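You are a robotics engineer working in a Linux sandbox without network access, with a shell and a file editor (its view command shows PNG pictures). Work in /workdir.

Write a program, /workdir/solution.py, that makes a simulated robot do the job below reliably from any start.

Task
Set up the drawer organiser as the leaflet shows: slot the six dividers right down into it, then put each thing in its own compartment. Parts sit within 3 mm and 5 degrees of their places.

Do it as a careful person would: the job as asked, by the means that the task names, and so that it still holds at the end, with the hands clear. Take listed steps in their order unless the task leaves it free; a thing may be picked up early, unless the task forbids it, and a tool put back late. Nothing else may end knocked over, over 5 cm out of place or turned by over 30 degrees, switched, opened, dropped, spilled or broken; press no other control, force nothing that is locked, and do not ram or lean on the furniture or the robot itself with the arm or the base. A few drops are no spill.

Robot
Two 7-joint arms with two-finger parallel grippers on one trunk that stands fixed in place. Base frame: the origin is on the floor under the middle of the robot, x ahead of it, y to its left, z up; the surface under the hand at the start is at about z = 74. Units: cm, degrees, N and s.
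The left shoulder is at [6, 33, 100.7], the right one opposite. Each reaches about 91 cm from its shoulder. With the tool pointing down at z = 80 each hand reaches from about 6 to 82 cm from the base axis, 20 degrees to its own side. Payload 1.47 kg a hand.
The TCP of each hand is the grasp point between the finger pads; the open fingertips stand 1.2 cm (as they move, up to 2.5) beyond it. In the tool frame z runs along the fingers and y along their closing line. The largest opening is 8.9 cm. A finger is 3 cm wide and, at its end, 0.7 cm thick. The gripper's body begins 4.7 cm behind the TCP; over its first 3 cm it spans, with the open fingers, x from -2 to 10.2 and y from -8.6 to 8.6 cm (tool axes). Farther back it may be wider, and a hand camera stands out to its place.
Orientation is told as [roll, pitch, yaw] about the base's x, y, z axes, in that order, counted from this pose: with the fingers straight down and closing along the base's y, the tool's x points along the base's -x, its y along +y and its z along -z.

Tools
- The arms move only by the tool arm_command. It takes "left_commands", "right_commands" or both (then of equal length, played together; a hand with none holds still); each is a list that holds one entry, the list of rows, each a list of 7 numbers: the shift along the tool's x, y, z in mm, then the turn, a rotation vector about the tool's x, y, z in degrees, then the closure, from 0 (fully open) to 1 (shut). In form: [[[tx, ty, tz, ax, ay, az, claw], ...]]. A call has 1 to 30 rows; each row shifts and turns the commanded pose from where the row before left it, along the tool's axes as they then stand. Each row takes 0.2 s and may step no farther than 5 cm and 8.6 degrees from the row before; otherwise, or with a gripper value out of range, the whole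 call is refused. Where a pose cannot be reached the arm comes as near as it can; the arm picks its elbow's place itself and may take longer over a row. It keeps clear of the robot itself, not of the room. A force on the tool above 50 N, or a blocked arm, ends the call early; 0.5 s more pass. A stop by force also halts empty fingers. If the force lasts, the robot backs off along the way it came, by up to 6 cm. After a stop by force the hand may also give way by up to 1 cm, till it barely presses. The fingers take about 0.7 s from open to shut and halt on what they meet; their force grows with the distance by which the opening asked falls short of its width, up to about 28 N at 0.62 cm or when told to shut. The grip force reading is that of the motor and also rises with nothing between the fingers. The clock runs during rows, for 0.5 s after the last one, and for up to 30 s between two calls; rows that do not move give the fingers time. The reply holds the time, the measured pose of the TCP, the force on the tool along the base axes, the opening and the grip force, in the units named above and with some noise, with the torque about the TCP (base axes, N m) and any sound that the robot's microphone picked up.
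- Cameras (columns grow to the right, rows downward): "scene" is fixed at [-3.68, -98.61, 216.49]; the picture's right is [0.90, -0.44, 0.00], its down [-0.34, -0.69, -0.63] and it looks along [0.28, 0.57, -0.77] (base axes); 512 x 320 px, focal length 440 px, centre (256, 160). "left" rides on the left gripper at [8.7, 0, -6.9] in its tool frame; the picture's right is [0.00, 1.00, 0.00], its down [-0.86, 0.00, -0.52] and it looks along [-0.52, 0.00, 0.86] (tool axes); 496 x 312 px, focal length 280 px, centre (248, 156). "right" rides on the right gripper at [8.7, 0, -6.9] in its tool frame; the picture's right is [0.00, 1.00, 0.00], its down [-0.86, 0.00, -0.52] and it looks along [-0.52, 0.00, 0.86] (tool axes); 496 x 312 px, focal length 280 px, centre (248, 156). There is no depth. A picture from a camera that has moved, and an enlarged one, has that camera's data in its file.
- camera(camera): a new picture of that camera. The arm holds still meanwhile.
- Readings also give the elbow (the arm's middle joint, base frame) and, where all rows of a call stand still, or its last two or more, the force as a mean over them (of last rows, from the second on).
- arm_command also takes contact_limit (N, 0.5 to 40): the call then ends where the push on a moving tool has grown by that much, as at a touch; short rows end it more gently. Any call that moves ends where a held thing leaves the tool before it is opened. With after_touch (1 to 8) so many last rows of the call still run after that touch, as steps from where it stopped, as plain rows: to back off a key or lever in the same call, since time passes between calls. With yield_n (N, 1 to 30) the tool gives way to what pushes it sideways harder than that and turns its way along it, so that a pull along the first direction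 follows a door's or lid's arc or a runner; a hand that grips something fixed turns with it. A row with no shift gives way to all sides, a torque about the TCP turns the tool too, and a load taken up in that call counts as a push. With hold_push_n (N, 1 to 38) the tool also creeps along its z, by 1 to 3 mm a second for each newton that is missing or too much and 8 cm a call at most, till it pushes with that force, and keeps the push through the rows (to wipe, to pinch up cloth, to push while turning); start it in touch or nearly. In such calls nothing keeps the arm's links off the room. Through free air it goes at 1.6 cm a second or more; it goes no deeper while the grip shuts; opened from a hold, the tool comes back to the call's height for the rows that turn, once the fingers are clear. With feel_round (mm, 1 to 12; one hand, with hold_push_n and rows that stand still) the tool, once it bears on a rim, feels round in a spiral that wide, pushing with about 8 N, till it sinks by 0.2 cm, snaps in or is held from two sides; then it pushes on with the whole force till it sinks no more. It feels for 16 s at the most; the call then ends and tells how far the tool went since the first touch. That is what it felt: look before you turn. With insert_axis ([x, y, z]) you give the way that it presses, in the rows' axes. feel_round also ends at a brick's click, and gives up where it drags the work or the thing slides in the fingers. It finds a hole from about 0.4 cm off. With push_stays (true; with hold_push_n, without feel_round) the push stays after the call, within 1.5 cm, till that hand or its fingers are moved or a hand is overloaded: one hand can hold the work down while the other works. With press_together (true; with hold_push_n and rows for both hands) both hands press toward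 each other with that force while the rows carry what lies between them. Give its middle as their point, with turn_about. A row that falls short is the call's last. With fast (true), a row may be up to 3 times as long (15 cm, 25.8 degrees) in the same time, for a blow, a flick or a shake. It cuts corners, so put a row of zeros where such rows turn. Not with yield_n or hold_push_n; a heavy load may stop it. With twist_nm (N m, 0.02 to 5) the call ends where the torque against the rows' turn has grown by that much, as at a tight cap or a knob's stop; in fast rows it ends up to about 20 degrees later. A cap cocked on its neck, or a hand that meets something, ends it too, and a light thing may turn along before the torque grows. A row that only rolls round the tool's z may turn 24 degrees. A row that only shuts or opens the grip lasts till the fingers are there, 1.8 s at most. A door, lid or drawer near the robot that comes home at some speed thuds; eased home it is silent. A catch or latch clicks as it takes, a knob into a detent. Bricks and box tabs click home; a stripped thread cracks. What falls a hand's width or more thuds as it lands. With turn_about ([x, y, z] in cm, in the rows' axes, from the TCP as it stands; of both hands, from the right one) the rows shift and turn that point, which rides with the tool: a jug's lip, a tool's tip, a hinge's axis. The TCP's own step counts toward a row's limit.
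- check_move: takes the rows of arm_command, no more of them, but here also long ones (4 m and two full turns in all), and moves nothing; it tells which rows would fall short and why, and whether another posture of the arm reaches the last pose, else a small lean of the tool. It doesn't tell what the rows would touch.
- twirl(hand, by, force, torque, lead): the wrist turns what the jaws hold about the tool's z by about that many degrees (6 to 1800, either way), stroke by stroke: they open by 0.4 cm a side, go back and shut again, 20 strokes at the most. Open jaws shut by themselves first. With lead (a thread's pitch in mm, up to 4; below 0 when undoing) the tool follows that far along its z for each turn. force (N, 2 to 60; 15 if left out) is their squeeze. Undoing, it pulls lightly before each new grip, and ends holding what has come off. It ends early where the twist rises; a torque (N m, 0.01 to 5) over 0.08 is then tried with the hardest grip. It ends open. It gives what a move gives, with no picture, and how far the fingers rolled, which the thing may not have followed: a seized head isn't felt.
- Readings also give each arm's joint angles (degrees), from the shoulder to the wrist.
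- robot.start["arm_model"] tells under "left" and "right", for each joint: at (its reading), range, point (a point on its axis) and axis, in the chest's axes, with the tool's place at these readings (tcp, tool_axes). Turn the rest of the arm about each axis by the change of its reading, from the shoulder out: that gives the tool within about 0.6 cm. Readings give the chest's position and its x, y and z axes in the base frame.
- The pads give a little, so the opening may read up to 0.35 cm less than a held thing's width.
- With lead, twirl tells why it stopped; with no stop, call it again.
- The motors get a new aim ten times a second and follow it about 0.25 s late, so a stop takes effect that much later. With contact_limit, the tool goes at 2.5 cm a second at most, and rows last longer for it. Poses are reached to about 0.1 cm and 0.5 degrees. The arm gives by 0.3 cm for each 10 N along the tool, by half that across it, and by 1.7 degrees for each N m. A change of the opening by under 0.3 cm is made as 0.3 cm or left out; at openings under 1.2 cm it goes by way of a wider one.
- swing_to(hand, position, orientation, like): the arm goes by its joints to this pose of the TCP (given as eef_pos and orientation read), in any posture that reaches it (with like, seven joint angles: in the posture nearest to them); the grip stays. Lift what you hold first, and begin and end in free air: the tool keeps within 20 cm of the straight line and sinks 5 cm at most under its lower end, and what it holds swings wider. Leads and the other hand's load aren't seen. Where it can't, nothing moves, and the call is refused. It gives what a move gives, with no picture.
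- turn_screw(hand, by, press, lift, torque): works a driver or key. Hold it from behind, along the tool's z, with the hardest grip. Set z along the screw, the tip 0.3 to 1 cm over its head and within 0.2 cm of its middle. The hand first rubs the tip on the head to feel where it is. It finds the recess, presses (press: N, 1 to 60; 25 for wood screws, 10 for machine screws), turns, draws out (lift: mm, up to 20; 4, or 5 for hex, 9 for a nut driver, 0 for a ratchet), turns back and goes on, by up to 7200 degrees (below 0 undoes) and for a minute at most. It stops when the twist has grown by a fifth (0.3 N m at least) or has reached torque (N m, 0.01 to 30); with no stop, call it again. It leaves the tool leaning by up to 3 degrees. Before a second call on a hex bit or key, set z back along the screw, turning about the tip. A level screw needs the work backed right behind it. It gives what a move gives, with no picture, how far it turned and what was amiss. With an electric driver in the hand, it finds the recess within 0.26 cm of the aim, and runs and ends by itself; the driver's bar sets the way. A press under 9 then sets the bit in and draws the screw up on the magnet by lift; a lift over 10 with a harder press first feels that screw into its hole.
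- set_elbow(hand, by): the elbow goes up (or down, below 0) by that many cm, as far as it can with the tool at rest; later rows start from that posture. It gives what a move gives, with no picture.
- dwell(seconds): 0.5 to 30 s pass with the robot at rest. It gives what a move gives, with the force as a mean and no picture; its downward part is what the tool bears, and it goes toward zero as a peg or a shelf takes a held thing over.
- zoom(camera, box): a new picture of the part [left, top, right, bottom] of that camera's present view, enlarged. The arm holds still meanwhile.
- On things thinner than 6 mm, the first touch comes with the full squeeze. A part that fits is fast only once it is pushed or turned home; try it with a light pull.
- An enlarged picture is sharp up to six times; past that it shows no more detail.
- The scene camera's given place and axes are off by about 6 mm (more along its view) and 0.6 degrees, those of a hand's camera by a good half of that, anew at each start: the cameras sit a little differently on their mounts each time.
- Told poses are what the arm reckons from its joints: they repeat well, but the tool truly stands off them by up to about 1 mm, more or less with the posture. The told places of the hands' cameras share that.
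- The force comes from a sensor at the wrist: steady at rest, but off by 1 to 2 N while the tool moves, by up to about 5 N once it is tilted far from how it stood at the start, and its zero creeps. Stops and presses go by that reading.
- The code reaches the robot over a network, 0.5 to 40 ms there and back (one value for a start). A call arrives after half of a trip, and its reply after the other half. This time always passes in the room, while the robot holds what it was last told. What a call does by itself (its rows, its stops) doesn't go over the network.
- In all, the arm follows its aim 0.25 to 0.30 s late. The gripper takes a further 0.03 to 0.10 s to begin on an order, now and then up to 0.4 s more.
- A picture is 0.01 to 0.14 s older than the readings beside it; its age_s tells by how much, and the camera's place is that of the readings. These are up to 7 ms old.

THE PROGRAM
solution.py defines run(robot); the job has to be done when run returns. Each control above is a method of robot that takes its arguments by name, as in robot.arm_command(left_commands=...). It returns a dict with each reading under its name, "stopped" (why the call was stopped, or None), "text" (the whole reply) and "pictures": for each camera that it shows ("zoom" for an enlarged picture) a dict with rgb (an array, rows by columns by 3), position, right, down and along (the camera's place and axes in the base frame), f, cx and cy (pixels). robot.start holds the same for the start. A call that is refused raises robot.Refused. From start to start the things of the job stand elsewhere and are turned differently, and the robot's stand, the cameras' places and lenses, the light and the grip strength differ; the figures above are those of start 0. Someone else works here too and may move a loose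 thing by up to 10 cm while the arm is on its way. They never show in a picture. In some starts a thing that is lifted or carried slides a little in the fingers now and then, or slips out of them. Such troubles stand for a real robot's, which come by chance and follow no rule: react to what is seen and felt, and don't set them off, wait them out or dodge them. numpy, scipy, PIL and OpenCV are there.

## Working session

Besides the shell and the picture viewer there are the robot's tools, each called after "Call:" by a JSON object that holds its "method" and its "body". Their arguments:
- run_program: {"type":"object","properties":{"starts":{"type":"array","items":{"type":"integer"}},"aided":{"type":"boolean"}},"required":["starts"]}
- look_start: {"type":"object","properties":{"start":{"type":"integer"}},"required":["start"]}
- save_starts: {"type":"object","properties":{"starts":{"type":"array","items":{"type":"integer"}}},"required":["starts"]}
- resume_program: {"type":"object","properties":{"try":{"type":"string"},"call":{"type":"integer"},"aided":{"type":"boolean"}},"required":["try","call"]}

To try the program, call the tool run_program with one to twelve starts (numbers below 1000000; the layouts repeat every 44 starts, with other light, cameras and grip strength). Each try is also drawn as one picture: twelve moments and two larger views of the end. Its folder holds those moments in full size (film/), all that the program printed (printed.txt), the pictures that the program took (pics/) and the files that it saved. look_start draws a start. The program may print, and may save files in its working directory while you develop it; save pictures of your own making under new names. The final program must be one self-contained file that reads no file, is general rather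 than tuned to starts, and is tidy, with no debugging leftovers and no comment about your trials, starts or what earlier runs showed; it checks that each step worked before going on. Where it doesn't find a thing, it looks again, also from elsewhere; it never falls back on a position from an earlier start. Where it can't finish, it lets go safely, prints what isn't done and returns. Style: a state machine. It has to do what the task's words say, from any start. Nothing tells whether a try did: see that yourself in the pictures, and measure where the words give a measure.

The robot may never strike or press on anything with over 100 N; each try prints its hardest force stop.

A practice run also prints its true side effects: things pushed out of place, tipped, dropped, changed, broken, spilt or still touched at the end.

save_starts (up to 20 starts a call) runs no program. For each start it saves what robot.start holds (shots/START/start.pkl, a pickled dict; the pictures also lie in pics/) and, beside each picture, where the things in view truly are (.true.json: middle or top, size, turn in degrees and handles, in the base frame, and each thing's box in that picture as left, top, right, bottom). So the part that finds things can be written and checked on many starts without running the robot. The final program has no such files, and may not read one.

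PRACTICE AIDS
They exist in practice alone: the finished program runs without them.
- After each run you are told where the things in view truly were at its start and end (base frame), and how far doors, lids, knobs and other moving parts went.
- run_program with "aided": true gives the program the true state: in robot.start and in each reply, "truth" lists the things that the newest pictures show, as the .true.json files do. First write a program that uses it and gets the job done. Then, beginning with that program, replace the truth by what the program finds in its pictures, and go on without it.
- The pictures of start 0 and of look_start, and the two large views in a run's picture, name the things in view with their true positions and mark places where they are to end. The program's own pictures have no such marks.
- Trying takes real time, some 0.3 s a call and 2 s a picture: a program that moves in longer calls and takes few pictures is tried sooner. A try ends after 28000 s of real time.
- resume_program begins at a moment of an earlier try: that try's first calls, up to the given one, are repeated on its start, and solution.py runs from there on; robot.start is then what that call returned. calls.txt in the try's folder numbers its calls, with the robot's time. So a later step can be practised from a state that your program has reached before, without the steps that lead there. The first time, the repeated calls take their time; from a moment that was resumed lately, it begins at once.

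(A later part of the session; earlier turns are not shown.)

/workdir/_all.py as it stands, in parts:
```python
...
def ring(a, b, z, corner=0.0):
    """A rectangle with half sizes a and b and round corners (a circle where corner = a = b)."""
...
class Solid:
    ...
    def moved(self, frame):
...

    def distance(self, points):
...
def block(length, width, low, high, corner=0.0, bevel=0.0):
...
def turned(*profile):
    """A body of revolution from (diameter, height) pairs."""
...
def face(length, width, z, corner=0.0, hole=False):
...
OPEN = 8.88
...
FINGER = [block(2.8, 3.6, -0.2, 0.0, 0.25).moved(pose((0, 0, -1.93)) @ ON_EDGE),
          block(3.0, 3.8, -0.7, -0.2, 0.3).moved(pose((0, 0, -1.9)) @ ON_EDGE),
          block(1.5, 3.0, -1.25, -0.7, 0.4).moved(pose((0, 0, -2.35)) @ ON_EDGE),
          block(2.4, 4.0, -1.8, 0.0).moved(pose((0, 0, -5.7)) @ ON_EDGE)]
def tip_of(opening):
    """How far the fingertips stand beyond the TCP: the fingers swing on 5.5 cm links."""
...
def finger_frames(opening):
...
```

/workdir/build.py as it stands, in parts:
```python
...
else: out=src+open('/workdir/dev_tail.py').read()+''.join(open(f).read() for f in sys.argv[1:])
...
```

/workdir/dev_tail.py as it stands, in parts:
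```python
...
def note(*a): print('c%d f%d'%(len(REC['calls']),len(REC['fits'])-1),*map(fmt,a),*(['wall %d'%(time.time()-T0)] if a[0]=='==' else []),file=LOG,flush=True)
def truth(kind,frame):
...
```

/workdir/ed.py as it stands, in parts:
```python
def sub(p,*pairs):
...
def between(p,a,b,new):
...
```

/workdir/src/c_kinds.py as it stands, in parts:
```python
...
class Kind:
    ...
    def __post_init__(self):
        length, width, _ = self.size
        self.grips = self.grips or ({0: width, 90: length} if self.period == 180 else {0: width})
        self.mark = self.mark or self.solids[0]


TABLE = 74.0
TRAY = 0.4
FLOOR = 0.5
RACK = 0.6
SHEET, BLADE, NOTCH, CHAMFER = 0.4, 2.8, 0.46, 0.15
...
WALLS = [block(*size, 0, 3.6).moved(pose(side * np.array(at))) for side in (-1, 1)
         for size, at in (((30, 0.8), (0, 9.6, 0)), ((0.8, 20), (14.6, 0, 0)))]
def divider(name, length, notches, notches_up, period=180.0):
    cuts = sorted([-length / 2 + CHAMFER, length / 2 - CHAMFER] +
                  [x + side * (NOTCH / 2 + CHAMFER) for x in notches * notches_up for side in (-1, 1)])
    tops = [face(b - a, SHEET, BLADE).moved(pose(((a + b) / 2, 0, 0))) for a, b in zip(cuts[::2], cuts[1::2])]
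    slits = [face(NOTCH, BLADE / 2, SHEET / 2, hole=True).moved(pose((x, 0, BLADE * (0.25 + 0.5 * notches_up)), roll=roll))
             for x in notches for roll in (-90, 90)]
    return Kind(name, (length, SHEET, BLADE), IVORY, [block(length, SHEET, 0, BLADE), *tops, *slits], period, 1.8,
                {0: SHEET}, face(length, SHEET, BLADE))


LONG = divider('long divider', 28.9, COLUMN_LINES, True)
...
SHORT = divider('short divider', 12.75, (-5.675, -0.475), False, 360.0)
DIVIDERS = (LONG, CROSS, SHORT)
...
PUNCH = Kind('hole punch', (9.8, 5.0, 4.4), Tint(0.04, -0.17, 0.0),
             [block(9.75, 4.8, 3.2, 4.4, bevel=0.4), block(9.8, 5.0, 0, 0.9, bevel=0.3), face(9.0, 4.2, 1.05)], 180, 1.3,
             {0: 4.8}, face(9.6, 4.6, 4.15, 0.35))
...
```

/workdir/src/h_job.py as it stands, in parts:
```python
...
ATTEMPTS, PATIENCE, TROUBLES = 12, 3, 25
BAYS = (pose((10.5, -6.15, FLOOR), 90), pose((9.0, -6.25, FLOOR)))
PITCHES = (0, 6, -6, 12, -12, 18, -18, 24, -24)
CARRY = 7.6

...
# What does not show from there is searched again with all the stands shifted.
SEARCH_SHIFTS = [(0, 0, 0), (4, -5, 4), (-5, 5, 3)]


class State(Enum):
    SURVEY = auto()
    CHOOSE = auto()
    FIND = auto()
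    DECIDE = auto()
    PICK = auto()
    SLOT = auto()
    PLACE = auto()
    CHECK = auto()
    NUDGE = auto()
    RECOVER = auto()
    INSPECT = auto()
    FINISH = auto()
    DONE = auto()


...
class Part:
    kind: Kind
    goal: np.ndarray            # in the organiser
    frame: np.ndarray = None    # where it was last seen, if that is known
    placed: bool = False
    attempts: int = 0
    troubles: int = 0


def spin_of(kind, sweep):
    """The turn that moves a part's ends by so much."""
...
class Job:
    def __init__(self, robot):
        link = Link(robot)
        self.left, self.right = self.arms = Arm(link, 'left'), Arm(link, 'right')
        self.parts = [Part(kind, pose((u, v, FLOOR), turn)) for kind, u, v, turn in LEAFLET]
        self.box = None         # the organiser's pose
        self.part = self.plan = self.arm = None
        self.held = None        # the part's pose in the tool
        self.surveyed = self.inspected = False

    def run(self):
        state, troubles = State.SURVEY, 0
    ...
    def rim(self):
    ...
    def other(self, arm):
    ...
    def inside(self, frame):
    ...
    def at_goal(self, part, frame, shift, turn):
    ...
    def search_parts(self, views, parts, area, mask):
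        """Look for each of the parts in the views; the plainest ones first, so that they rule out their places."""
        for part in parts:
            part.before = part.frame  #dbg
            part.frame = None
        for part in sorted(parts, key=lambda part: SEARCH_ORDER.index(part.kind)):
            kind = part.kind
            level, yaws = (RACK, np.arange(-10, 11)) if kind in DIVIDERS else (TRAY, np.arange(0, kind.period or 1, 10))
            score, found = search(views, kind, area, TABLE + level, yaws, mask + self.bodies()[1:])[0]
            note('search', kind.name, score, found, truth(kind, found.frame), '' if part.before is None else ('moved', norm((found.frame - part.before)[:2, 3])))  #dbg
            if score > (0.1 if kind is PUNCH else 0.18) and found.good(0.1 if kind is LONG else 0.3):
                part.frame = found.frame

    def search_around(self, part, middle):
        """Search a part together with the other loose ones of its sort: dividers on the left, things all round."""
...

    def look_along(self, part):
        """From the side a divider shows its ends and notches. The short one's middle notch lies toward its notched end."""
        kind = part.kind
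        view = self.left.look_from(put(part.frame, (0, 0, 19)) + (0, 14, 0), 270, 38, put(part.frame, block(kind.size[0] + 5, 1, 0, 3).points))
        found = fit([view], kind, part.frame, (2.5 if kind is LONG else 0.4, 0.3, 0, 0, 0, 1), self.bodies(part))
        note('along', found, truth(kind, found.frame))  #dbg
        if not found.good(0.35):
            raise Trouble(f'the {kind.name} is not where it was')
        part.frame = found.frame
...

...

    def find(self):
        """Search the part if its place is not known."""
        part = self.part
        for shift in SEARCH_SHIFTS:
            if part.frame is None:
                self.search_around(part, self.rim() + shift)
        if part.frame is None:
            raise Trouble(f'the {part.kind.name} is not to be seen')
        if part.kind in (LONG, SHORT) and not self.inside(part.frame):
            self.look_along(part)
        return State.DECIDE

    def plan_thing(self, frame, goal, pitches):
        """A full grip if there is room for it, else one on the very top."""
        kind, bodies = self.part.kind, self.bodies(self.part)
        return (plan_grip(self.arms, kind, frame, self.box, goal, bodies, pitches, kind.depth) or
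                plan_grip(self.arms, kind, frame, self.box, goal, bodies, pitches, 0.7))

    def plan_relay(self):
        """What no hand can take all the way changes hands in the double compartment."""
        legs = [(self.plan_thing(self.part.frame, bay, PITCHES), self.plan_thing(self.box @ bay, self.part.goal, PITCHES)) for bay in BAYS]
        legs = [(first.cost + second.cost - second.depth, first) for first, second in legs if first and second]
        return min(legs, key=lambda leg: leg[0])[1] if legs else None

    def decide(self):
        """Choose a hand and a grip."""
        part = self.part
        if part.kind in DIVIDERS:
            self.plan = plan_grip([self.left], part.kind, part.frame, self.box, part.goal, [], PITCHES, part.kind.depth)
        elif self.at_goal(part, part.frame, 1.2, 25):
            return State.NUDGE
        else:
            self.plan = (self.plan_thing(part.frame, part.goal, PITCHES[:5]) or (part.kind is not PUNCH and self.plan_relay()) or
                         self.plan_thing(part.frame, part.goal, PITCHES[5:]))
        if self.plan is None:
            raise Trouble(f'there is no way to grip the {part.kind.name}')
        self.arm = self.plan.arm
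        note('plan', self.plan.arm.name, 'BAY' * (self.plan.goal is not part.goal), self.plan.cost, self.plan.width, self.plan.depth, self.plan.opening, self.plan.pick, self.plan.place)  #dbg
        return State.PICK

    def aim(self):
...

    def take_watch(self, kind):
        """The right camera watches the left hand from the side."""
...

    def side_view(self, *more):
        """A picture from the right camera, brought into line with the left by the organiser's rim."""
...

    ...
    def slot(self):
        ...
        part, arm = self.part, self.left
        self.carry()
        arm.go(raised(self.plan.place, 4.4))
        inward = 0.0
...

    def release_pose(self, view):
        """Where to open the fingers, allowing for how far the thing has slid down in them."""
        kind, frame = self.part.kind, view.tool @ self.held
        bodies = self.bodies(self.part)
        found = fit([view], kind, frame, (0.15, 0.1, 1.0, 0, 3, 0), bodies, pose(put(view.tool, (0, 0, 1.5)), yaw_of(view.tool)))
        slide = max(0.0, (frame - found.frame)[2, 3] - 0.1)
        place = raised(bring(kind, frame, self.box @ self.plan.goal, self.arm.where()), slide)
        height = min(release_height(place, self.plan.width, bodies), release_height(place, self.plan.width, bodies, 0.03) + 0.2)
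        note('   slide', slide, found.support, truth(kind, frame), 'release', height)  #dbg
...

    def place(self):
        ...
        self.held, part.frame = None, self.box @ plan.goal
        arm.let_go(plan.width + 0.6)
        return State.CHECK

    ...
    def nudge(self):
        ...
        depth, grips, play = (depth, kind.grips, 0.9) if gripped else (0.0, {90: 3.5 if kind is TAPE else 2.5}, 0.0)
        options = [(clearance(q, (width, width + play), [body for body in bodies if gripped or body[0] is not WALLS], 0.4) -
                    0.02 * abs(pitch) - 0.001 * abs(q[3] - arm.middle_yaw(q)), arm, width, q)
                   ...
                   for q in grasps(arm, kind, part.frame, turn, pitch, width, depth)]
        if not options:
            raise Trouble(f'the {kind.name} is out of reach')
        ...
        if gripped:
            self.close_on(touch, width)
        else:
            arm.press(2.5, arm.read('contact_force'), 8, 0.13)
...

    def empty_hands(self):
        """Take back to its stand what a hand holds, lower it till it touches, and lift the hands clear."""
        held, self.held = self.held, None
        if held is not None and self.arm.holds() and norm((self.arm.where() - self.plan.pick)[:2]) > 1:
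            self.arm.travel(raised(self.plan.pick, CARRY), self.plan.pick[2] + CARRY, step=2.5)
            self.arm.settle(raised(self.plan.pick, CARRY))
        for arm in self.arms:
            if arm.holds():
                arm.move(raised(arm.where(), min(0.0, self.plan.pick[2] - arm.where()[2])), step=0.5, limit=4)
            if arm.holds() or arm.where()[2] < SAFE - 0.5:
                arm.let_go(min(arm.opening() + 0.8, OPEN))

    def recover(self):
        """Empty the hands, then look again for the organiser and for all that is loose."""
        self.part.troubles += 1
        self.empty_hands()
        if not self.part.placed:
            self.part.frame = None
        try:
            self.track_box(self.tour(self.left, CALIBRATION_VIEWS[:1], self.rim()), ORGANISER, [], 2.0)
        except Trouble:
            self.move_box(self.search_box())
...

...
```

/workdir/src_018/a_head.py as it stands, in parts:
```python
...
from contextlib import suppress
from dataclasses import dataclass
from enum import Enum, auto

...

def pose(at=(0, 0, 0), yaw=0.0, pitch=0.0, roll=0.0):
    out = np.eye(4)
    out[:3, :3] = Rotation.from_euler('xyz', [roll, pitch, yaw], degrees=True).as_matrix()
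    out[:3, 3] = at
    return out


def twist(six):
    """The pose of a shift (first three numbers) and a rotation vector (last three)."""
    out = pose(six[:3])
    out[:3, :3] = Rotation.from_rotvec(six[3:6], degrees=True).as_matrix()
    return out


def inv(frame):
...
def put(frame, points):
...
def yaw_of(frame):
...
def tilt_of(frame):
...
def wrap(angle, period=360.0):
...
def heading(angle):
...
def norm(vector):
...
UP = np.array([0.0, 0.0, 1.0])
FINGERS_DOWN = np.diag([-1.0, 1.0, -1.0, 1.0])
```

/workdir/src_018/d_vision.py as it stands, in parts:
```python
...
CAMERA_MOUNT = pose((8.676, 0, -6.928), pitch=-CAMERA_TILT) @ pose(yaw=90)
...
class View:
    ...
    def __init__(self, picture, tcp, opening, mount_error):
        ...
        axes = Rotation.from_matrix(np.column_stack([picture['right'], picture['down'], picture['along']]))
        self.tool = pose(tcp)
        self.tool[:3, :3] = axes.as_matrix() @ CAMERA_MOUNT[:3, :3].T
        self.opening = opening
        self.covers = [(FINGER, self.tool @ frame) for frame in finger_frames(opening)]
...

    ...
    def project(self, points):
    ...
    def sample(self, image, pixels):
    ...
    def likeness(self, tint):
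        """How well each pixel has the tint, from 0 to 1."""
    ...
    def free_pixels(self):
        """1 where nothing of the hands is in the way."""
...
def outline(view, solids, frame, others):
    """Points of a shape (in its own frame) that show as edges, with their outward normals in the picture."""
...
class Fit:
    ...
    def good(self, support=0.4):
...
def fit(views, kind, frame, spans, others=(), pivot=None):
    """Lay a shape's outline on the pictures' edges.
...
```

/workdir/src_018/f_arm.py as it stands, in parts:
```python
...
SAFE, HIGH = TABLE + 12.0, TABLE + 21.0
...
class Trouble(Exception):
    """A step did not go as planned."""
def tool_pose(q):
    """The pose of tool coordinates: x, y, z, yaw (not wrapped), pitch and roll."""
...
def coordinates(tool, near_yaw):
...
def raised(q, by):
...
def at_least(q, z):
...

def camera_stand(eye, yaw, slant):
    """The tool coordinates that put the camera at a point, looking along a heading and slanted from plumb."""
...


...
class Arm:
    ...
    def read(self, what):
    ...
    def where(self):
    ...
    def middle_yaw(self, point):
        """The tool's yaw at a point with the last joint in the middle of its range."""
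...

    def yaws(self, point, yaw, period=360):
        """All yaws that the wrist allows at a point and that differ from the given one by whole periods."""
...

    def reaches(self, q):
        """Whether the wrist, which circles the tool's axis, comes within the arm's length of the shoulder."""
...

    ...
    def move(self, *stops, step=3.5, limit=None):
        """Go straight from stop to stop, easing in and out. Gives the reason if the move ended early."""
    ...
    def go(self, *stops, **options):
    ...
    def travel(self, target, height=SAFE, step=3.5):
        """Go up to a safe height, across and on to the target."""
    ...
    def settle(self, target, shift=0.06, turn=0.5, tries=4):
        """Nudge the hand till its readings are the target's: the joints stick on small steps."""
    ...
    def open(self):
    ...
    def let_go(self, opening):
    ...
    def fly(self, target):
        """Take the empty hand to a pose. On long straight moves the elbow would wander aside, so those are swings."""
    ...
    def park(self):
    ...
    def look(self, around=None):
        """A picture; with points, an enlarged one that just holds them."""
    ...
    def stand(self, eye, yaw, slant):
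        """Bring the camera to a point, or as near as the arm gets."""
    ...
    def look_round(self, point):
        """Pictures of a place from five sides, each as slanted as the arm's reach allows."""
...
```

View /workdir/pics/v.png

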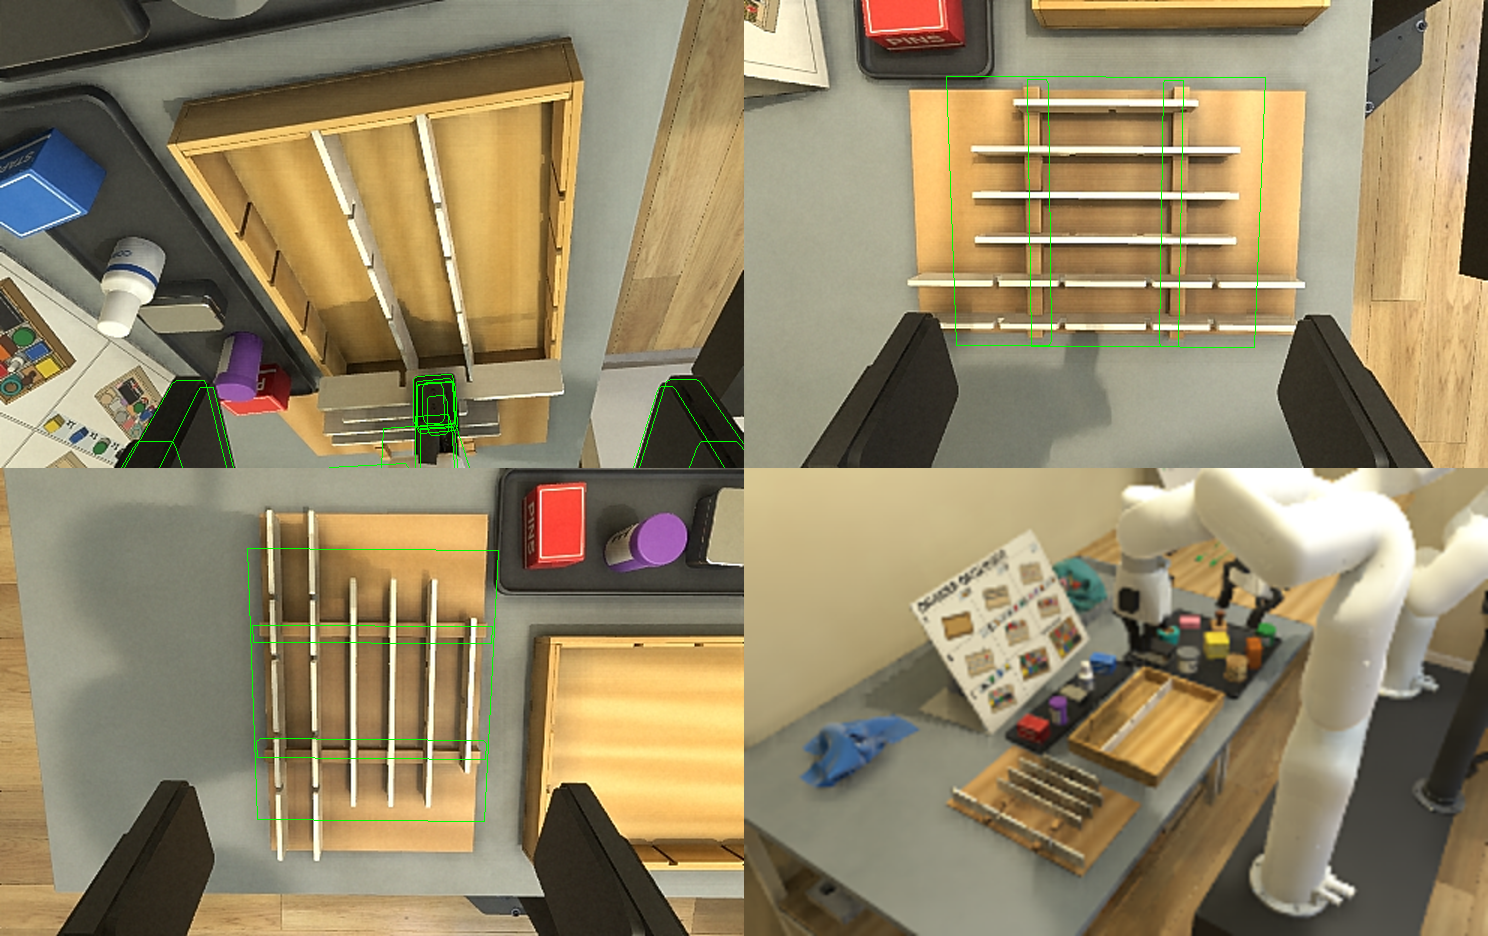

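```bash
cd /workdir
cat > src/e_fallen.py <<'EOF'


# ---------------------------------------------------------------- finding a part that may lie anyhow

def edge_map(view, tint, others):
    """The edges' direction (as a doubled angle) and the tint's likeness, without the outlines of known bodies."""
    lab, alike = cv2.GaussianBlur(view.lab, (0, 0), 0.7), view.likeness(tint)
    dx, dy = cv2.Sobel(lab, -1, 1, 0) / 8, cv2.Sobel(lab, -1, 0, 1) / 8
    xx, yy, xy = (dx * dx).sum(2), (dy * dy).sum(2), (dx * dy).sum(2)
    scale = (0.3 + 0.7 * cv2.dilate(alike, np.ones((5, 5)))) / (xx + yy + 2.5 ** 2)
    for body in others:
        points, normals = outline(view, *body, [other for other in others if other is not body])
        for pixel, along in zip(view.project(put(body[1], points)), normals[:, ::-1] * [3, -3]):
            cv2.line(scale, *np.round([pixel - along, pixel + along]).astype(int).tolist(), 0, 4)
    return np.dstack([(xx - yy) * scale, 2 * xy * scale, alike]) * view.free_pixels()[..., None]


class Rater:
    """Rates poses of a part by the thousand. A pose is a turn (a matrix) and the place of the part's middle."""

    POINTS = 40

    def __init__(self, views, kind, others):
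        self.views, self.sharp = views, [edge_map(view, kind.tint, others) for view in views]
        self.maps = self.sharp
        self.corners = (kind.corners[::3] - kind.middle).astype(np.float32)
        turns, rims = Rotation.random(250, random_state=0).as_matrix(), []
        for turn in turns:
            before_camera = pose_of(turn, (0, 0, max(28, 2.2 * kind.size[0])))
            points, normals = outline(views[0], kind.solids, views[0].camera @ before_camera @ pose(-kind.middle), [])
            some = np.linspace(0, len(points) - 1, self.POINTS).astype(int)
            rims.append(np.vstack([points[some], points[some] + 0.2 * normals[some] @ turn[:2]]).T - kind.middle[:, None])
        self.sights, self.rims = turns[:, 2].astype(np.float32), np.array(rims, np.float32)

    def blur(self, pixels):
        self.maps = [cv2.GaussianBlur(image, (0, 0), pixels) for image in self.sharp]

    def promise(self, places, size):
        """How much of the part's colour, and of edges, lies about each place."""
        alike = busy = 0
        for view, image in zip(self.views, self.sharp):
            pixels = view.project(places)
            alike += view.sample(cv2.GaussianBlur(image[..., 2], (0, 0), 5), pixels) + 0.03
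            busy += view.sample(cv2.GaussianBlur(np.hypot(image[..., 0], image[..., 1]), (0, 0), 6 * size), pixels)
        return alike.astype(float) * busy

    def rate(self, turns, places):
        """Edges on the outline and colour within it count; so does resting squarely, and upright."""
        turns, edges, colour, n = turns.astype(np.float32), 0, 0, self.POINTS
        for view, image in zip(self.views, self.maps):
            axes, away = view.camera[:3, :3].astype(np.float32), (places - view.eye).astype(np.float32)
            rims = self.rims[((away[:, None] @ turns)[:, 0] @ self.sights.T).argmax(1)]
            local = axes.T @ turns @ rims + (away @ axes)[:, :, None]
            u, v = (local[:, k] / local[:, 2] * np.float32(view.focal) + np.float32(view.centre[k]) for k in (0, 1))
            u, v, du, dv = u[:, :n], v[:, :n], u[:, n:] - u[:, :n], v[:, n:] - v[:, :n]
            seen = cv2.remap(image, u, v, cv2.INTER_LINEAR)
            edges += ((seen[..., 0] * (du * du - dv * dv) + seen[..., 1] * 2 * du * dv) / (du * du + dv * dv + 1e-6)).mean(1)
            within = [0.6 * w[:, ::2] + 0.4 * w.mean(1, keepdims=True) for w in (u, v)]
            colour += 0.1 + cv2.remap(image, *within, cv2.INTER_NEAREST)[..., 2].mean(1)
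        rise = turns[:, 2]
        possible = places[:, 2] + (rise @ self.corners.T).min(1) > TABLE - 0.5
        return np.maximum(edges, 0) * colour * possible * (1 + 0.3 * np.abs(rise).max(1) ** 200) * (1 + 0.12 * rise[:, 2])


def locate(views, kind, near, others, rng, count=400000):
    """The best fit of a part that lies somewhere near a pose. Random poses are rated, and the best breed finer ones."""
    rater = Rater(views, kind, others)
    offsets = rng.uniform((-12, -12, 0.2), (12, 12, 8.5), (30000, 3))
    places = np.r_[near[:2, 3], TABLE] + offsets
    weights = rater.promise(places, kind.size[2]) ** 3 * np.exp(-(offsets[:, :2] ** 2).sum(1) / 100) + 1e-12
    places, turns = rng.choice(places, count, p=weights / weights.sum()), Rotation.random(count, random_state=rng)
    if kind in DIVIDERS:
        angles = rng.uniform((-130, -6, -20), (130, 6, 20), (count, 3)) + (0, 0, yaw_of(near))
        angles[::2, :2] = np.round(angles[::2, :2] / 90) * 90
        turns = Rotation.from_euler('xyz', angles, degrees=True)
    turns, levers = turns.as_matrix(), np.array([max(kind.size[1:]), kind.size[0], kind.size[0]]) / 2
    for blur, keep, brood in ((5, 4000, 30), (3, 600, 60), (1.6, 150, 100), (0.9, 150, 1)):
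        rater.blur(blur)
        order = np.argsort(-np.concatenate([rater.rate(turns[k:k + 4000], places[k:k + 4000]) for k in range(0, len(places), 4000)]))
        cells = np.round(np.column_stack([places, 2 * turns[:, :, 2]])[order])
        parents = order[np.sort(np.unique(cells, axis=0, return_index=True)[1])[:keep]].repeat(brood)
        jitter = rng.normal(0, 0.07 * blur, (len(parents), 6))
        jitter[::2, 3:5] = jitter[::brood] = 0
        places, turns = places[parents] + jitter[:, :3], turns[parents] @ Rotation.from_rotvec(1.3 * jitter[:, 3:] / levers).as_matrix()
    fits, middles = [], []
    for middle in map(pose_of, turns, places):
        if len(fits) < 12 and all(norm((middle - tried)[:3, 2:] * (2, 1)) > 1.2 for tried in middles):
            middles.append(middle)
            fits.append(fit(views, kind, middle @ pose(-kind.middle), np.r_[[0.25] * 3, np.degrees(0.25 / levers)], others, middle))
    frames = np.array([found.frame @ pose(kind.middle) for found in fits])
    merits = np.sqrt(rater.rate(frames[:, :3, :3], frames[:, :3, 3])) * [found.support for found in fits]
    note('   located', [(round(merits[k], 2), round(fits[k].support, 2), int(tilt_of(frames[k])), frames[k][:3, 3]) for k in np.argsort(-merits)[:3]])  #dbg
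    return fits[merits.argmax()]
EOF
cat > src/g_plan.py <<'EOF'


# ---------------------------------------------------------------- planning a grip

def lattice(xs, ys, zs, pitch):
    """Points on the underside and the flanks of a box in the tool's frame."""
    axes = [np.linspace(a, b, int(abs(b - a) / step) + 2) for (a, b), step in zip((xs, ys, zs), (pitch, pitch, 2 * pitch))]
    points = np.array(list(itertools.product(*axes)))
    return points[np.isin(points[:, 0], xs) | np.isin(points[:, 1], ys) | (points[:, 2] == zs[0])]


FINGER_POINTS = np.vstack([lattice((-1.5, 1.5), (0, 0.7), (0, -3.7), 0.38), lattice((-0.75, 0.75), (0.7, 1.25), (-0.85, -3.7), 0.38),
                           lattice((-1.2, 1.2), (0, 1.8), (-3.7, -6), 0.7)])
BODY_POINTS = np.vstack([lattice((-2, 2), (-8.6, 8.6), (-4.7, -5), 1.5), lattice((2, 11.5), (-2.5, 2.5), (-4.7, -11), 1.5), ring(5, 5, -10, 5)])
BODY = [block(4.4, 15, -14, -4.2), block(9.5, 5, -12, -4.7).moved(pose((6.5, 0, 0))), turned((10, -40), (10, -10))]
GROUND = [block(400, 400, -20, 0)]

PITCHES = (0, 6, -6, 12, -12, 18, -18, 24, -24)
BAYS = (pose((10.5, -6.15, FLOOR), 90), pose((9.0, -6.25, FLOOR)))
MEETING = np.array([45, 0, TABLE + 11])


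def hand_bodies(tool, opening):
    return [(BODY, tool), *[(FINGER, tool @ frame) for frame in finger_frames(opening)]]


def clearance(tool, openings, bodies, most=1.0):
    """The least distance between the hand, at any of the openings, and the bodies."""
    points = put(tool, np.vstack([BODY_POINTS, *[put(frame, FINGER_POINTS) for opening in openings for frame in finger_frames(opening)]]))
    points = points[points[:, 2] < TABLE + 11]
    for solids, frame in bodies:
        local = put(inv(frame), points)
        for solid in solids:
            near = local[((local > solid.points.min(0) - most) & (local < solid.points.max(0) + most)).all(1)]
            if solid.normal is None and len(near):
                most = min(most, solid.distance(near).min())
    return most


@dataclass
class Hold:
    """A way to have a part in the fingers: the tool's pose in the part's frame, and the width between the pads."""
    tool: np.ndarray
    width: float
    cost: float

    @classmethod
    def at(cls, aim, width, past=0.0, cost=0.0):
        """The hold whose fingertips go so far past a pose's origin, down its z."""
        return cls(aim @ FINGERS_DOWN @ pose((0, 0, past - tip_of(width))), width, cost)

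    def spins(self, kind):
        """The holds that are like this one, since the part looks the same when turned."""
        return [replace(self, tool=pose(yaw=spin) @ self.tool) for spin in np.arange(0, 360, kind.period or 15)]


def top_holds(kind, pitches, depth, grips):
    """Grips on a part's top, the best first. The short divider is taken beside its middle notch."""
    at = (1.9 * (kind is SHORT), 0, kind.size[2] - depth)
    holds = [Hold.at(pose(at, turn, pitch), width, cost=0.03 * abs(pitch) + 0.25 * (width - min(grips.values())) + kind.depth - depth)
             for pitch in pitches for turn, width in grips.items()]
    return sorted(holds, key=lambda hold: hold.cost)


def side_holds(kind):
    """Grips that leave the top free: a thing by its foot, a divider edge to edge or by an end."""
    length, width, height = kind.size
    if kind in DIVIDERS:
        turns = list(itertools.product(np.arange(0, kind.period, 180), (90, -90)))
        return ([Hold.at(pose(kind.middle, turn, pitch), width, 2.2 - length / 2) for turn, pitch in turns] +
                [Hold.at(pose((x, 0, height / 2), turn, 0, roll), height, past, 0.1 * abs(x) + 1.4 - 2 * past)
                 for turn, roll in turns for x in (0, 2.5, -2.5) for past in (0.7, 0.08)])
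    return [Hold.at(pose((0, 0, z), turn, side * pitch), across, past, 0.01 * abs(pitch - 90) + 0.1 * across - 0.3 * (z + past))
            for across, turn in {length: 90, width: 0}.items() if across < 7 for z in (1.4, 0.5)
            for past in ((0.5, -0.8) if kind.period else (0.5,)) for pitch in (90, 65, 115, 150, 180) for side in (1, -1)]


def grasps(arm, kind, frame, hold):
    """The hold's spins, with their tool coordinates, that the arm can reach and rise from. None leans on the leaflet."""
    for spun in hold.spins(kind):
        tool = frame @ spun.tool
        if tool[2, 2] < -0.7 and tool[0, 2] > -0.45:
            middle = arm.middle_yaw(tool[:3, 3]) - 10 * arm.side
            q = coordinates(tool, middle)
            if abs(q[3] - middle) < 150 and arm.reaches(q) and arm.reaches(at_least(q, SAFE + 3)):
                yield spun, q


def squared(tool, planned):
    """The planned tool pose as seen from the real one, once the pads have centred the part and turned it flat on them."""
    error = inv(tool) @ planned
    return twist(np.r_[error[:3, 3], Rotation.from_matrix(error[:3, :3]).as_rotvec(degrees=True)] * (1, 0, 1, 0, 1, 0))


def bring(kind, held, goal, q):
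    """The tool coordinates that stand a part upright on its goal, from its pose with the tool at q."""
    level = twist(np.r_[0, 0, 0, np.degrees(np.cross(held[:3, 2], UP))])
    turn = wrap(yaw_of(goal) - yaw_of(level @ held), kind.period) if kind.period else 0
    return coordinates(pose(put(goal, kind.middle), turn) @ level @ pose(-put(held, kind.middle)) @ tool_pose(q), q[3])


def release_height(q, width, bodies, needed=0.2):
    """How far above q the fingers have the room to let go."""
    height = 0.1
    while height < 2.8:
        room = clearance(tool_pose(raised(q, height)), (width, width + 0.6), bodies, 0.25)
        if room >= needed:
            return height
        height += max(0.1, needed - room)
    return np.inf


@dataclass
class Plan:
    """What one hand does: it takes the part, and either sets it down or hands it over."""
    cost: float
    arm: Arm
    hold: Hold
    opening: float
    pick: np.ndarray
    offer: np.ndarray = None    # the other hand's pose, where the part is taken from that
    goal: np.ndarray = None     # in the organiser
    place: np.ndarray = None
    then: 'Plan' = None


def cheapest(plans):
    return min(filter(None, plans), key=lambda plan: plan.cost, default=None)


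class Planner:
    """Finds hands and grips that take a part to its goal, past the other bodies."""

    def __init__(self, arms, part, box, bodies):
        self.both, self.part, self.kind, self.box = arms, part, part.kind, box
        self.arms = arms[:1] if part.kind in DIVIDERS else arms
        self.depths = (self.kind.depth, 1.0 if part.kind in DIVIDERS else 0.7)
        self.bodies = [*bodies, (GROUND, pose(UP * np.clip(part.kind.heights(part.frame).min(), TABLE, TABLE + RACK)))]
        taken = any(norm((inv(box) @ frame - BAYS[1])[:2, 3]) < 4 for solids, frame in bodies)
        self.bays = () if taken or self.kind in (*DIVIDERS, PUNCH) else BAYS

    def plan(self):
        frame, goal = self.part.frame, self.part.goal
        return self.direct(frame, goal, PITCHES[:5]) or self.relay(PITCHES) or self.direct(frame, goal, PITCHES[5:]) or self.rescue()

    def pickings(self, arm, frame, hold):
        wide = min(hold.width + 1.8, OPEN)
        for spun, q in grasps(arm, self.kind, frame, hold):
            free, opening = max((share * clearance(tool_pose(q), (hold.width, opening), self.bodies), opening)
                                for share, opening in ((1, wide), (0.6, wide - 1)))
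            if free > 0.06:
                failures = sum(norm((q - missed) / (1, 1, 1, 25, 25, 25)) < 0.8 for missed in self.part.misses)
                strain = 0.001 * abs(q[3] - arm.middle_yaw(q)) + 0.02 * norm(q[4:])
                yield Plan(hold.cost + 2 * (1 - free) ** 2 + strain + 3 * failures, arm, spun, opening, q)

    def completed(self, starts, hold, goal):
        """The best of the plans, all for one arm, with a way added to set the part down on a goal."""
        arm = starts[0].arm
        falls = [(release_height(q, hold.width, self.bodies), q) for _, q in grasps(arm, self.kind, self.box @ goal, hold)]
        return cheapest(replace(plan, goal=goal, place=q, cost=plan.cost + fall + 0.001 * (abs(q[3] - arm.middle_yaw(q)) + abs(q[3] - plan.pick[3])))
                        for plan in starts for fall, q in falls if fall < np.inf)

    def direct(self, frame, goal, pitches):
        """One hand all the way: with a full grip if there is room for it, else with one on the very top."""
        for depth in self.depths:
            best = None
            for hold, arm in itertools.product(top_holds(self.kind, pitches, depth, self.kind.grips), self.arms):
                if (best is None or hold.cost < best.cost) and any(grasps(arm, self.kind, self.box @ goal, hold)):
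                    starts = list(self.pickings(arm, frame, hold))
                    best = cheapest([best, starts and self.completed(starts, hold, goal)])
            if best:
                return best
        return None

    def relay(self, pitches):
        """What no hand can take all the way changes hands in the double compartment."""
        legs = [(self.direct(self.part.frame, bay, pitches), self.direct(self.box @ bay, self.part.goal, pitches)) for bay in self.bays]
        return cheapest(replace(first, cost=first.cost + second.cost) for first, second in legs if first and second)

    def meeting(self, given, hold):
        """The other hand's plan to take the part with a hold, the two hands standing in a V over the table; or None."""
        taker = next(arm for arm in self.both if arm is not given.arm)
        first, second = given.hold.tool[:3, 2], hold.tool[:3, 2]
        if not -0.65 < first @ second < 0.3:
            return None
        up, across = -(first + second) / norm(first + second), taker.side * (first - second) / norm(first - second)
        frame = pose_of([np.cross(across, up), across, up], (0, 0, 0))
        tools = [frame @ given.hold.tool, frame @ hold.tool]
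        lowest = min(self.kind.heights(frame).min(), *[put(tool, BODY_POINTS)[:, 2].min() for tool in tools])
        shift = pose(MEETING - np.r_[(tools[0] + tools[1])[:2, 3] / 2, lowest])
        offer, pick = (coordinates(shift @ tool, 170 * arm.side) for tool, arm in zip(tools, (given.arm, taker)))
        if max(abs(abs(offer[3]) - 170), abs(abs(pick[3]) - 170)) > 120:
            return None
        opening = min(hold.width + 1.6, OPEN)
        for mover, widths, still in ((hold, (hold.width, opening), given.hold), (given.hold, (given.hold.width + 1,), hold)):
            if any(clearance(mover.tool @ pose(-back * UP), widths, hand_bodies(still.tool, still.width)) < 0.35 for back in (0, 2, 4)):
                return None
        return Plan(hold.cost, taker, hold, opening, pick, offer)

    def handed_on(self, given, spare):
        """The plan that follows when a hand has the part: the other takes it by its top, or (so many times) by a side."""
        tops = [hold for depth in self.depths for hold in top_holds(self.kind, PITCHES, depth, self.kind.grips)]
        for goal, hold in itertools.product((self.part.goal, *self.bays), tops):
            taking = next(filter(None, (self.meeting(given, spun) for spun in hold.spins(self.kind))), None)
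            if taking and taking.arm in self.arms and (plan := self.completed([taking], hold, goal)):
                return plan
        for hold in side_holds(self.kind) * (spare > 0):
            for taking in filter(None, (self.meeting(given, spun) for spun in hold.spins(self.kind))):
                if then := self.handed_on(taking, spare - 1):
                    return replace(taking, then=then)
        return None

    def rescue(self):
        """A part that lies over is picked up anyhow and set upright from hand to hand."""
        starts = [plan for arm in self.arms for hold in side_holds(self.kind) for plan in self.pickings(arm, self.part.frame, hold)]
        for spare, start in itertools.product((0, 1), sorted(starts, key=lambda plan: plan.cost)[:25]):
            if then := self.handed_on(start, spare):
                return replace(start, then=then)
        return None
EOF
python - <<'EOF'
from ed import *
sub('src/a_head.py',("from dataclasses import dataclass\n","from dataclasses import dataclass, field, replace\n"),
("""def pose(at=(0, 0, 0), yaw=0.0, pitch=0.0, roll=0.0):
    out = np.eye(4)
    out[:3, :3] = Rotation.from_euler('xyz', [roll, pitch, yaw], degrees=True).as_matrix()
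    out[:3, 3] = at
    return out
""","""def pose_of(turn, at):
    out = np.eye(4)
    out[:3, :3], out[:3, 3] = turn, at
    return out


def pose(at=(0, 0, 0), yaw=0.0, pitch=0.0, roll=0.0):
    return pose_of(Rotation.from_euler('xyz', [roll, pitch, yaw], degrees=True).as_matrix(), at)
"""),
("""    out = pose(six[:3])
    out[:3, :3] = Rotation.from_rotvec(six[3:6], degrees=True).as_matrix()
    return out
""","""    return pose_of(Rotation.from_rotvec(six[3:6], degrees=True).as_matrix(), six[:3])
"""))
sub('src/c_kinds.py',("""        length, width, _ = self.size
""","""        length, width, height = self.size
"""),("""        self.mark = self.mark or self.solids[0]
""","""        self.mark = self.mark or self.solids[0]
        self.middle, self.corners = UP * height / 2, np.vstack([solid.points for solid in self.solids])

    def heights(self, frame):
        return put(frame, self.corners)[:, 2]
"""),("{0: SHEET}, face(length, SHEET, BLADE))","dict.fromkeys(np.arange(0, period, 180), SHEET), face(length, SHEET, BLADE))"))
sub('src/d_vision.py',("""        self.tool = pose(tcp)
        self.tool[:3, :3] = axes.as_matrix() @ CAMERA_MOUNT[:3, :3].T
""","""        self.tool = pose_of(axes.as_matrix() @ CAMERA_MOUNT[:3, :3].T, tcp)
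"""))
sub('src/f_arm.py',("""def camera_stand(""",'''def backed(q, by):
    """So much higher, by a way on which the pads stay in their planes."""
    across = tool_pose(q)[:3, 1]
    way = UP - across[2] * across
    return q + np.r_[by * way / way[2], 0, 0, 0]


def withdrawn(q, by):
    """So far back along the fingers."""
    return q - np.r_[by * tool_pose(q)[:3, 2], 0, 0, 0]


def camera_stand('''))
between('src/f_arm.py',"    def yaws(self","    def reaches(","")
J='src/h_job.py'
sub(J,("""BAYS = (pose((10.5, -6.15, FLOOR), 90), pose((9.0, -6.25, FLOOR)))
PITCHES = (0, 6, -6, 12, -12, 18, -18, 24, -24)
""",""),
("SEARCH_SHIFTS = [(0, 0, 0), (4, -5, 4), (-5, 5, 3)]\n","""SEARCH_SHIFTS = [(0, 0, 0), (4, -5, 4), (-5, 5, 3)]
# Where a part may have rolled, from where it was last.
ROLLS = [(0, -13, 0), (0, 13, 0), (11, 0, 0), (-11, 0, 0), (0, 0, 0)]
"""),
("    PICK = auto()\n","    PICK = auto()\n    HAND_OVER = auto()\n"),
("""    frame: np.ndarray = None    # where it was last seen, if that is known
    placed: bool = False
    attempts: int = 0
    troubles: int = 0
""",'''    frame: np.ndarray = None    # where it is, if that is known
    last: np.ndarray = None     # else where it was
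    touched: bool = False
    placed: bool = False
    attempts: int = 0
    troubles: int = 0
    misses: list = field(default_factory=list)    # grips that did not take it

    def forget(self):
        if self.frame is not None:
            self.last, self.frame = self.frame, None

    def stands_on(self, level):
        return tilt_of(self.frame) < 4 and abs(self.frame[2, 3] - TABLE - level) < 0.3
'''),
("        self.surveyed = self.inspected = False\n","        self.surveyed = self.inspected = False\n        self.rng = np.random.default_rng(0)\n"),
("            part.frame = None\n        for part in sorted","            part.forget()\n        for part in sorted"),
("    def look_along(self, part):",'''    def search_fallen(self, part, shift, support):
        """Search a part in any pose, round where it was last."""
        near = pose(shift) @ part.last
        middle = np.r_[put(near, part.kind.middle)[:2], TABLE + 2.5]
        arm = min(self.arms, key=lambda arm: norm(arm.shoulder - middle))
        self.other(arm).park()
        arm.open()
        found = locate(arm.look_round(middle), part.kind, pose(middle, yaw_of(near)), self.bodies(part), self.rng)
        note('fallen', part.kind.name, found, 'tilt', tilt_of(found.frame), truth(part.kind, found.frame))  #dbg
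        if found.good(support):
            part.frame = found.frame

    def look_along(self, part):'''))
between(J,"    def find(self):","    def take_watch(",'''    def find(self):
        """Search the part if its place is not known. One that was touched may have fallen, any other may have been moved."""
        part = self.part
        if part.frame is None and part.touched:
            self.search_fallen(part, (0, 0, 0), 0.5)
        for shift in SEARCH_SHIFTS:
            if part.frame is None:
                self.search_around(part, self.rim() + shift)
        for shift in ROLLS:
            if part.frame is None and part.last is not None:
                self.search_fallen(part, shift, 0.5 if any(shift) else 0.3)
        if part.frame is None:
            raise Trouble(f'the {part.kind.name} is not to be seen')
        if part.kind in (LONG, SHORT) and part.stands_on(RACK) and not self.inside(part.frame):
            self.look_along(part)
        return State.DECIDE

    def decide(self):
        """Choose a hand and a grip."""
        part = self.part
        if part.kind not in DIVIDERS and part.stands_on(FLOOR) and self.at_goal(part, part.frame, 1.2, 25):
            return State.NUDGE
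        self.plan = Planner(self.arms, part, self.box, self.bodies(part)).plan()
        if self.plan is None:
            raise Trouble(f'there is no way to grip the {part.kind.name}')
        self.arm = self.plan.arm
        show_plan(self.plan, part)  #dbg
        return State.PICK

    def aim(self):
        """Look at the part from where the hand is and correct the grip. Tells whether the plan still holds."""
        part, plan, kind = self.part, self.plan, self.part.kind
        spans = (0.3 if kind in DIVIDERS else 1.0, 1.0, 0, 0, 0, spin_of(kind, 0.5))
        found = fit([self.arm.look()], kind, part.frame, spans, self.bodies(part), pose(put(part.frame, kind.middle), yaw_of(part.frame)))
        note('above', kind.name, 'high' if self.arm.where()[2] > SAFE - 0.3 else 'low', found, (found.frame - part.frame)[:3, 3], truth(kind, found.frame))  #dbg
        shift, turn = norm((found.frame - part.frame)[:3, 3]), yaw_of(found.frame @ inv(part.frame))
        if not found.good(0.15 if shift < 0.2 else 0.4):
            raise Trouble(f'the {kind.name} is not where it was')
        part.frame = found.frame
        plan.pick = coordinates(part.frame @ plan.hold.tool, plan.pick[3])
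        return shift < 0.4 and abs(turn) < 5

    def make_way(self):
        """The idle hand keeps out of the way; where a divider is to be slotted, its camera watches from the side."""
        if self.part.kind in DIVIDERS and self.plan.then is None:
            yaw = 62 if self.part.kind is LONG else 80
            self.right.stand(self.rim() - 31 * heading(yaw) + 21 * UP, yaw - 360, 55)
        else:
            self.other(self.arm).park()

    def pick(self):
        """Go down to the part in stages, with a look before each, and lift it."""
        part, plan, arm = self.part, self.plan, self.arm
        depth = part.kind.heights(part.frame).max() - put(tool_pose(plan.pick), tip_of(plan.hold.width) * UP)[2]
        high = max(SAFE - plan.pick[2], depth + 2.5)
        self.make_way()
        arm.grip(plan.opening)
        arm.fly(backed(plan.pick, high))
        if not self.aim():
            return State.CHOOSE
        arm.go(backed(plan.pick, high), backed(plan.pick, depth + 1.5), limit=8)
        if not self.aim():
            arm.go(backed(plan.pick, high))
            return State.CHOOSE
        part.misses.append(plan.pick)
        self.close_on(arm, backed(plan.pick, depth + 1.5), plan.pick, plan.hold.width)
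        part.misses.pop()
        part.forget()
        self.held = squared(arm.tool(), tool_pose(plan.pick)) @ inv(plan.hold.tool)
        arm.rise(1.5)
        return self.onward()

    def close_on(self, arm, before, grip, width):
        kind, self.part.touched = self.part.kind, True
        arm.go(before, grip, step=0.5, limit=6)
        arm.settle(grip)
        arm.grip(width - 1.0)
        note('gripped', arm.opening(), width, arm.read('grasp_force'), arm.read('contact_force'))  #dbg
        if not width - min(width / 2, 0.55) < arm.opening() < width + 0.3:
            raise Trouble(f'the fingers did not close on the {kind.name}')

    def onward(self):
        return State.HAND_OVER if self.plan.then else State.SLOT if self.part.kind in DIVIDERS else State.PLACE

    def carry(self, target):
        """Take what the hand holds over everything else."""
        lowest = self.part.kind.heights(self.arm.tool() @ self.held).min()
        self.arm.travel(target, max(target[2], self.arm.where()[2] + TABLE + CARRY - lowest), step=2.5)

    def hand_over(self):
        """Offer the part to the other hand, which goes to it in stages, with a look before each."""
        giver, plan, kind = self.arm, self.plan.then, self.part.kind
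        taker, grip = plan.arm, plan.pick
        self.carry(plan.offer)
        taker.grip(plan.opening)
        taker.fly(withdrawn(grip, 12))
        for back in (8, 4):
            taker.go(withdrawn(grip, back), step=1.5, limit=8)
            view = taker.look()
            view.covers += hand_bodies(giver.tool(), giver.opening())
            found = fit([view], kind, giver.tool() @ self.held, (0.8, 0.25, 0.8, 1.5, 5, 1.5), pivot=giver.tool())
            note('offered', self.held, '->', inv(giver.tool()) @ found.frame, found.support, found.points, truth(kind, found.frame))  #dbg
            if not found.good(0.2):
                raise Trouble(f'the {kind.name} is not to be seen in the fingers')
            self.held, grip = inv(giver.tool()) @ found.frame, coordinates(found.frame @ plan.hold.tool, grip[3])
        self.close_on(taker, withdrawn(grip, 4), grip, plan.hold.width)
        self.arm, self.plan, self.held = taker, plan, squared(taker.tool(), tool_pose(grip)) @ inv(plan.hold.tool)
        giver.grip(min(giver.opening() + 1.2, OPEN))
        giver.go(withdrawn(giver.where(), 12), step=1.5, limit=10)
        giver.park()
        self.make_way()
        return self.onward()

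''')
between(J,"    def take_watch(","    def side_view(","")
sub(J,("""        self.carry()
        arm.go(raised(self.plan.place, 4.4))""","""        self.carry(raised(self.plan.place, CARRY))
        arm.go(raised(self.plan.place, 4.4))"""),
("        self.carry()\n        view","        self.carry(raised(plan.place, CARRY))\n        view"),
("""        height = min(release_height(place, self.plan.width, bodies), release_height(place, self.plan.width, bodies, 0.03) + 0.2)""",
"""        height = min(release_height(place, width, bodies), release_height(place, width, bodies, 0.03) + 0.2)"""),
("""        kind, frame = self.part.kind, view.tool @ self.held
        bodies = self.bodies(self.part)
""","""        kind, frame = self.part.kind, view.tool @ self.held
        width, bodies = self.plan.hold.width, self.bodies(self.part)
"""),
("arm.let_go(plan.width + 0.6)","arm.let_go(plan.hold.width + 0.6)"),
("            self.close_on(touch, width)\n","            self.close_on(arm, raised(touch, depth + 0.4), touch, width)\n"),
("        if not self.part.placed:\n            self.part.frame = None\n","        if not self.part.placed:\n            self.part.forget()\n"))
between(J,"        options = [(clearance(q,","        if not options:",'''        obstacles = [body for body in bodies if gripped or body[0] is not WALLS]
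        options = [(clearance(tool_pose(q), (hold.width, hold.width + play), obstacles, 0.4) - 0.02 * abs(q[4]) -
                    0.001 * abs(q[3] - arm.middle_yaw(q)), arm, hold.width, q)
                   for hold, arm in itertools.product(top_holds(kind, PITCHES[:5], depth, grips), self.arms)
                   for _, q in grasps(arm, kind, part.frame, hold)]
''')
between(J,"    def empty_hands(","    def recover(",'''    def empty_hands(self):
        """Take back what a hand has picked up, lower it till it touches, and lift the hands clear."""
        plan, held, self.held = self.plan, self.held, None
        for arm in self.arms:
            if arm.where()[2] > SAFE and not (held is not None and arm is self.arm):
                self.withdraw(arm)
        if held is not None:
            arm, way_back = self.arm, plan.pick - self.arm.where()
            if arm.holds() and plan.offer is None and norm(way_back[:2]) > 1:
                arm.travel(backed(plan.pick, CARRY), max(plan.pick[2] + CARRY, arm.where()[2]), step=2.5)
                arm.settle(backed(plan.pick, CARRY))
            lag = 0 if arm.holds() else 3 / max(3, norm(way_back[:2]))
            self.part.last = pose(lag * way_back[:3]) @ arm.tool() @ held
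        for arm in self.arms:
            if arm.holds():
                down = plan.pick[2] if plan.offer is None else TABLE + 3
                arm.move(backed(arm.where(), min(0.0, down - arm.where()[2])), step=0.5, limit=4)
            if arm.holds() or arm.where()[2] < SAFE - 0.5:
                arm.let_go(min(arm.opening() + 0.8, OPEN))

''')
EOF
cat >> dev_tail.py <<'EOF'
def show_plan(p,part):
    while p:
        note('plan',p.arm.name,'BAY'*(p.goal is not None and p.goal is not part.goal),p.cost,'w',p.hold.width,p.opening,'hold',p.hold.tool@FINGERS_DOWN,'pick',p.pick,*(['offer',p.offer] if p.offer is not None else []),*(['place',p.place] if p.place is not None else [])); p=p.then
EOF
python build.py
```

```text
1753 lines
```

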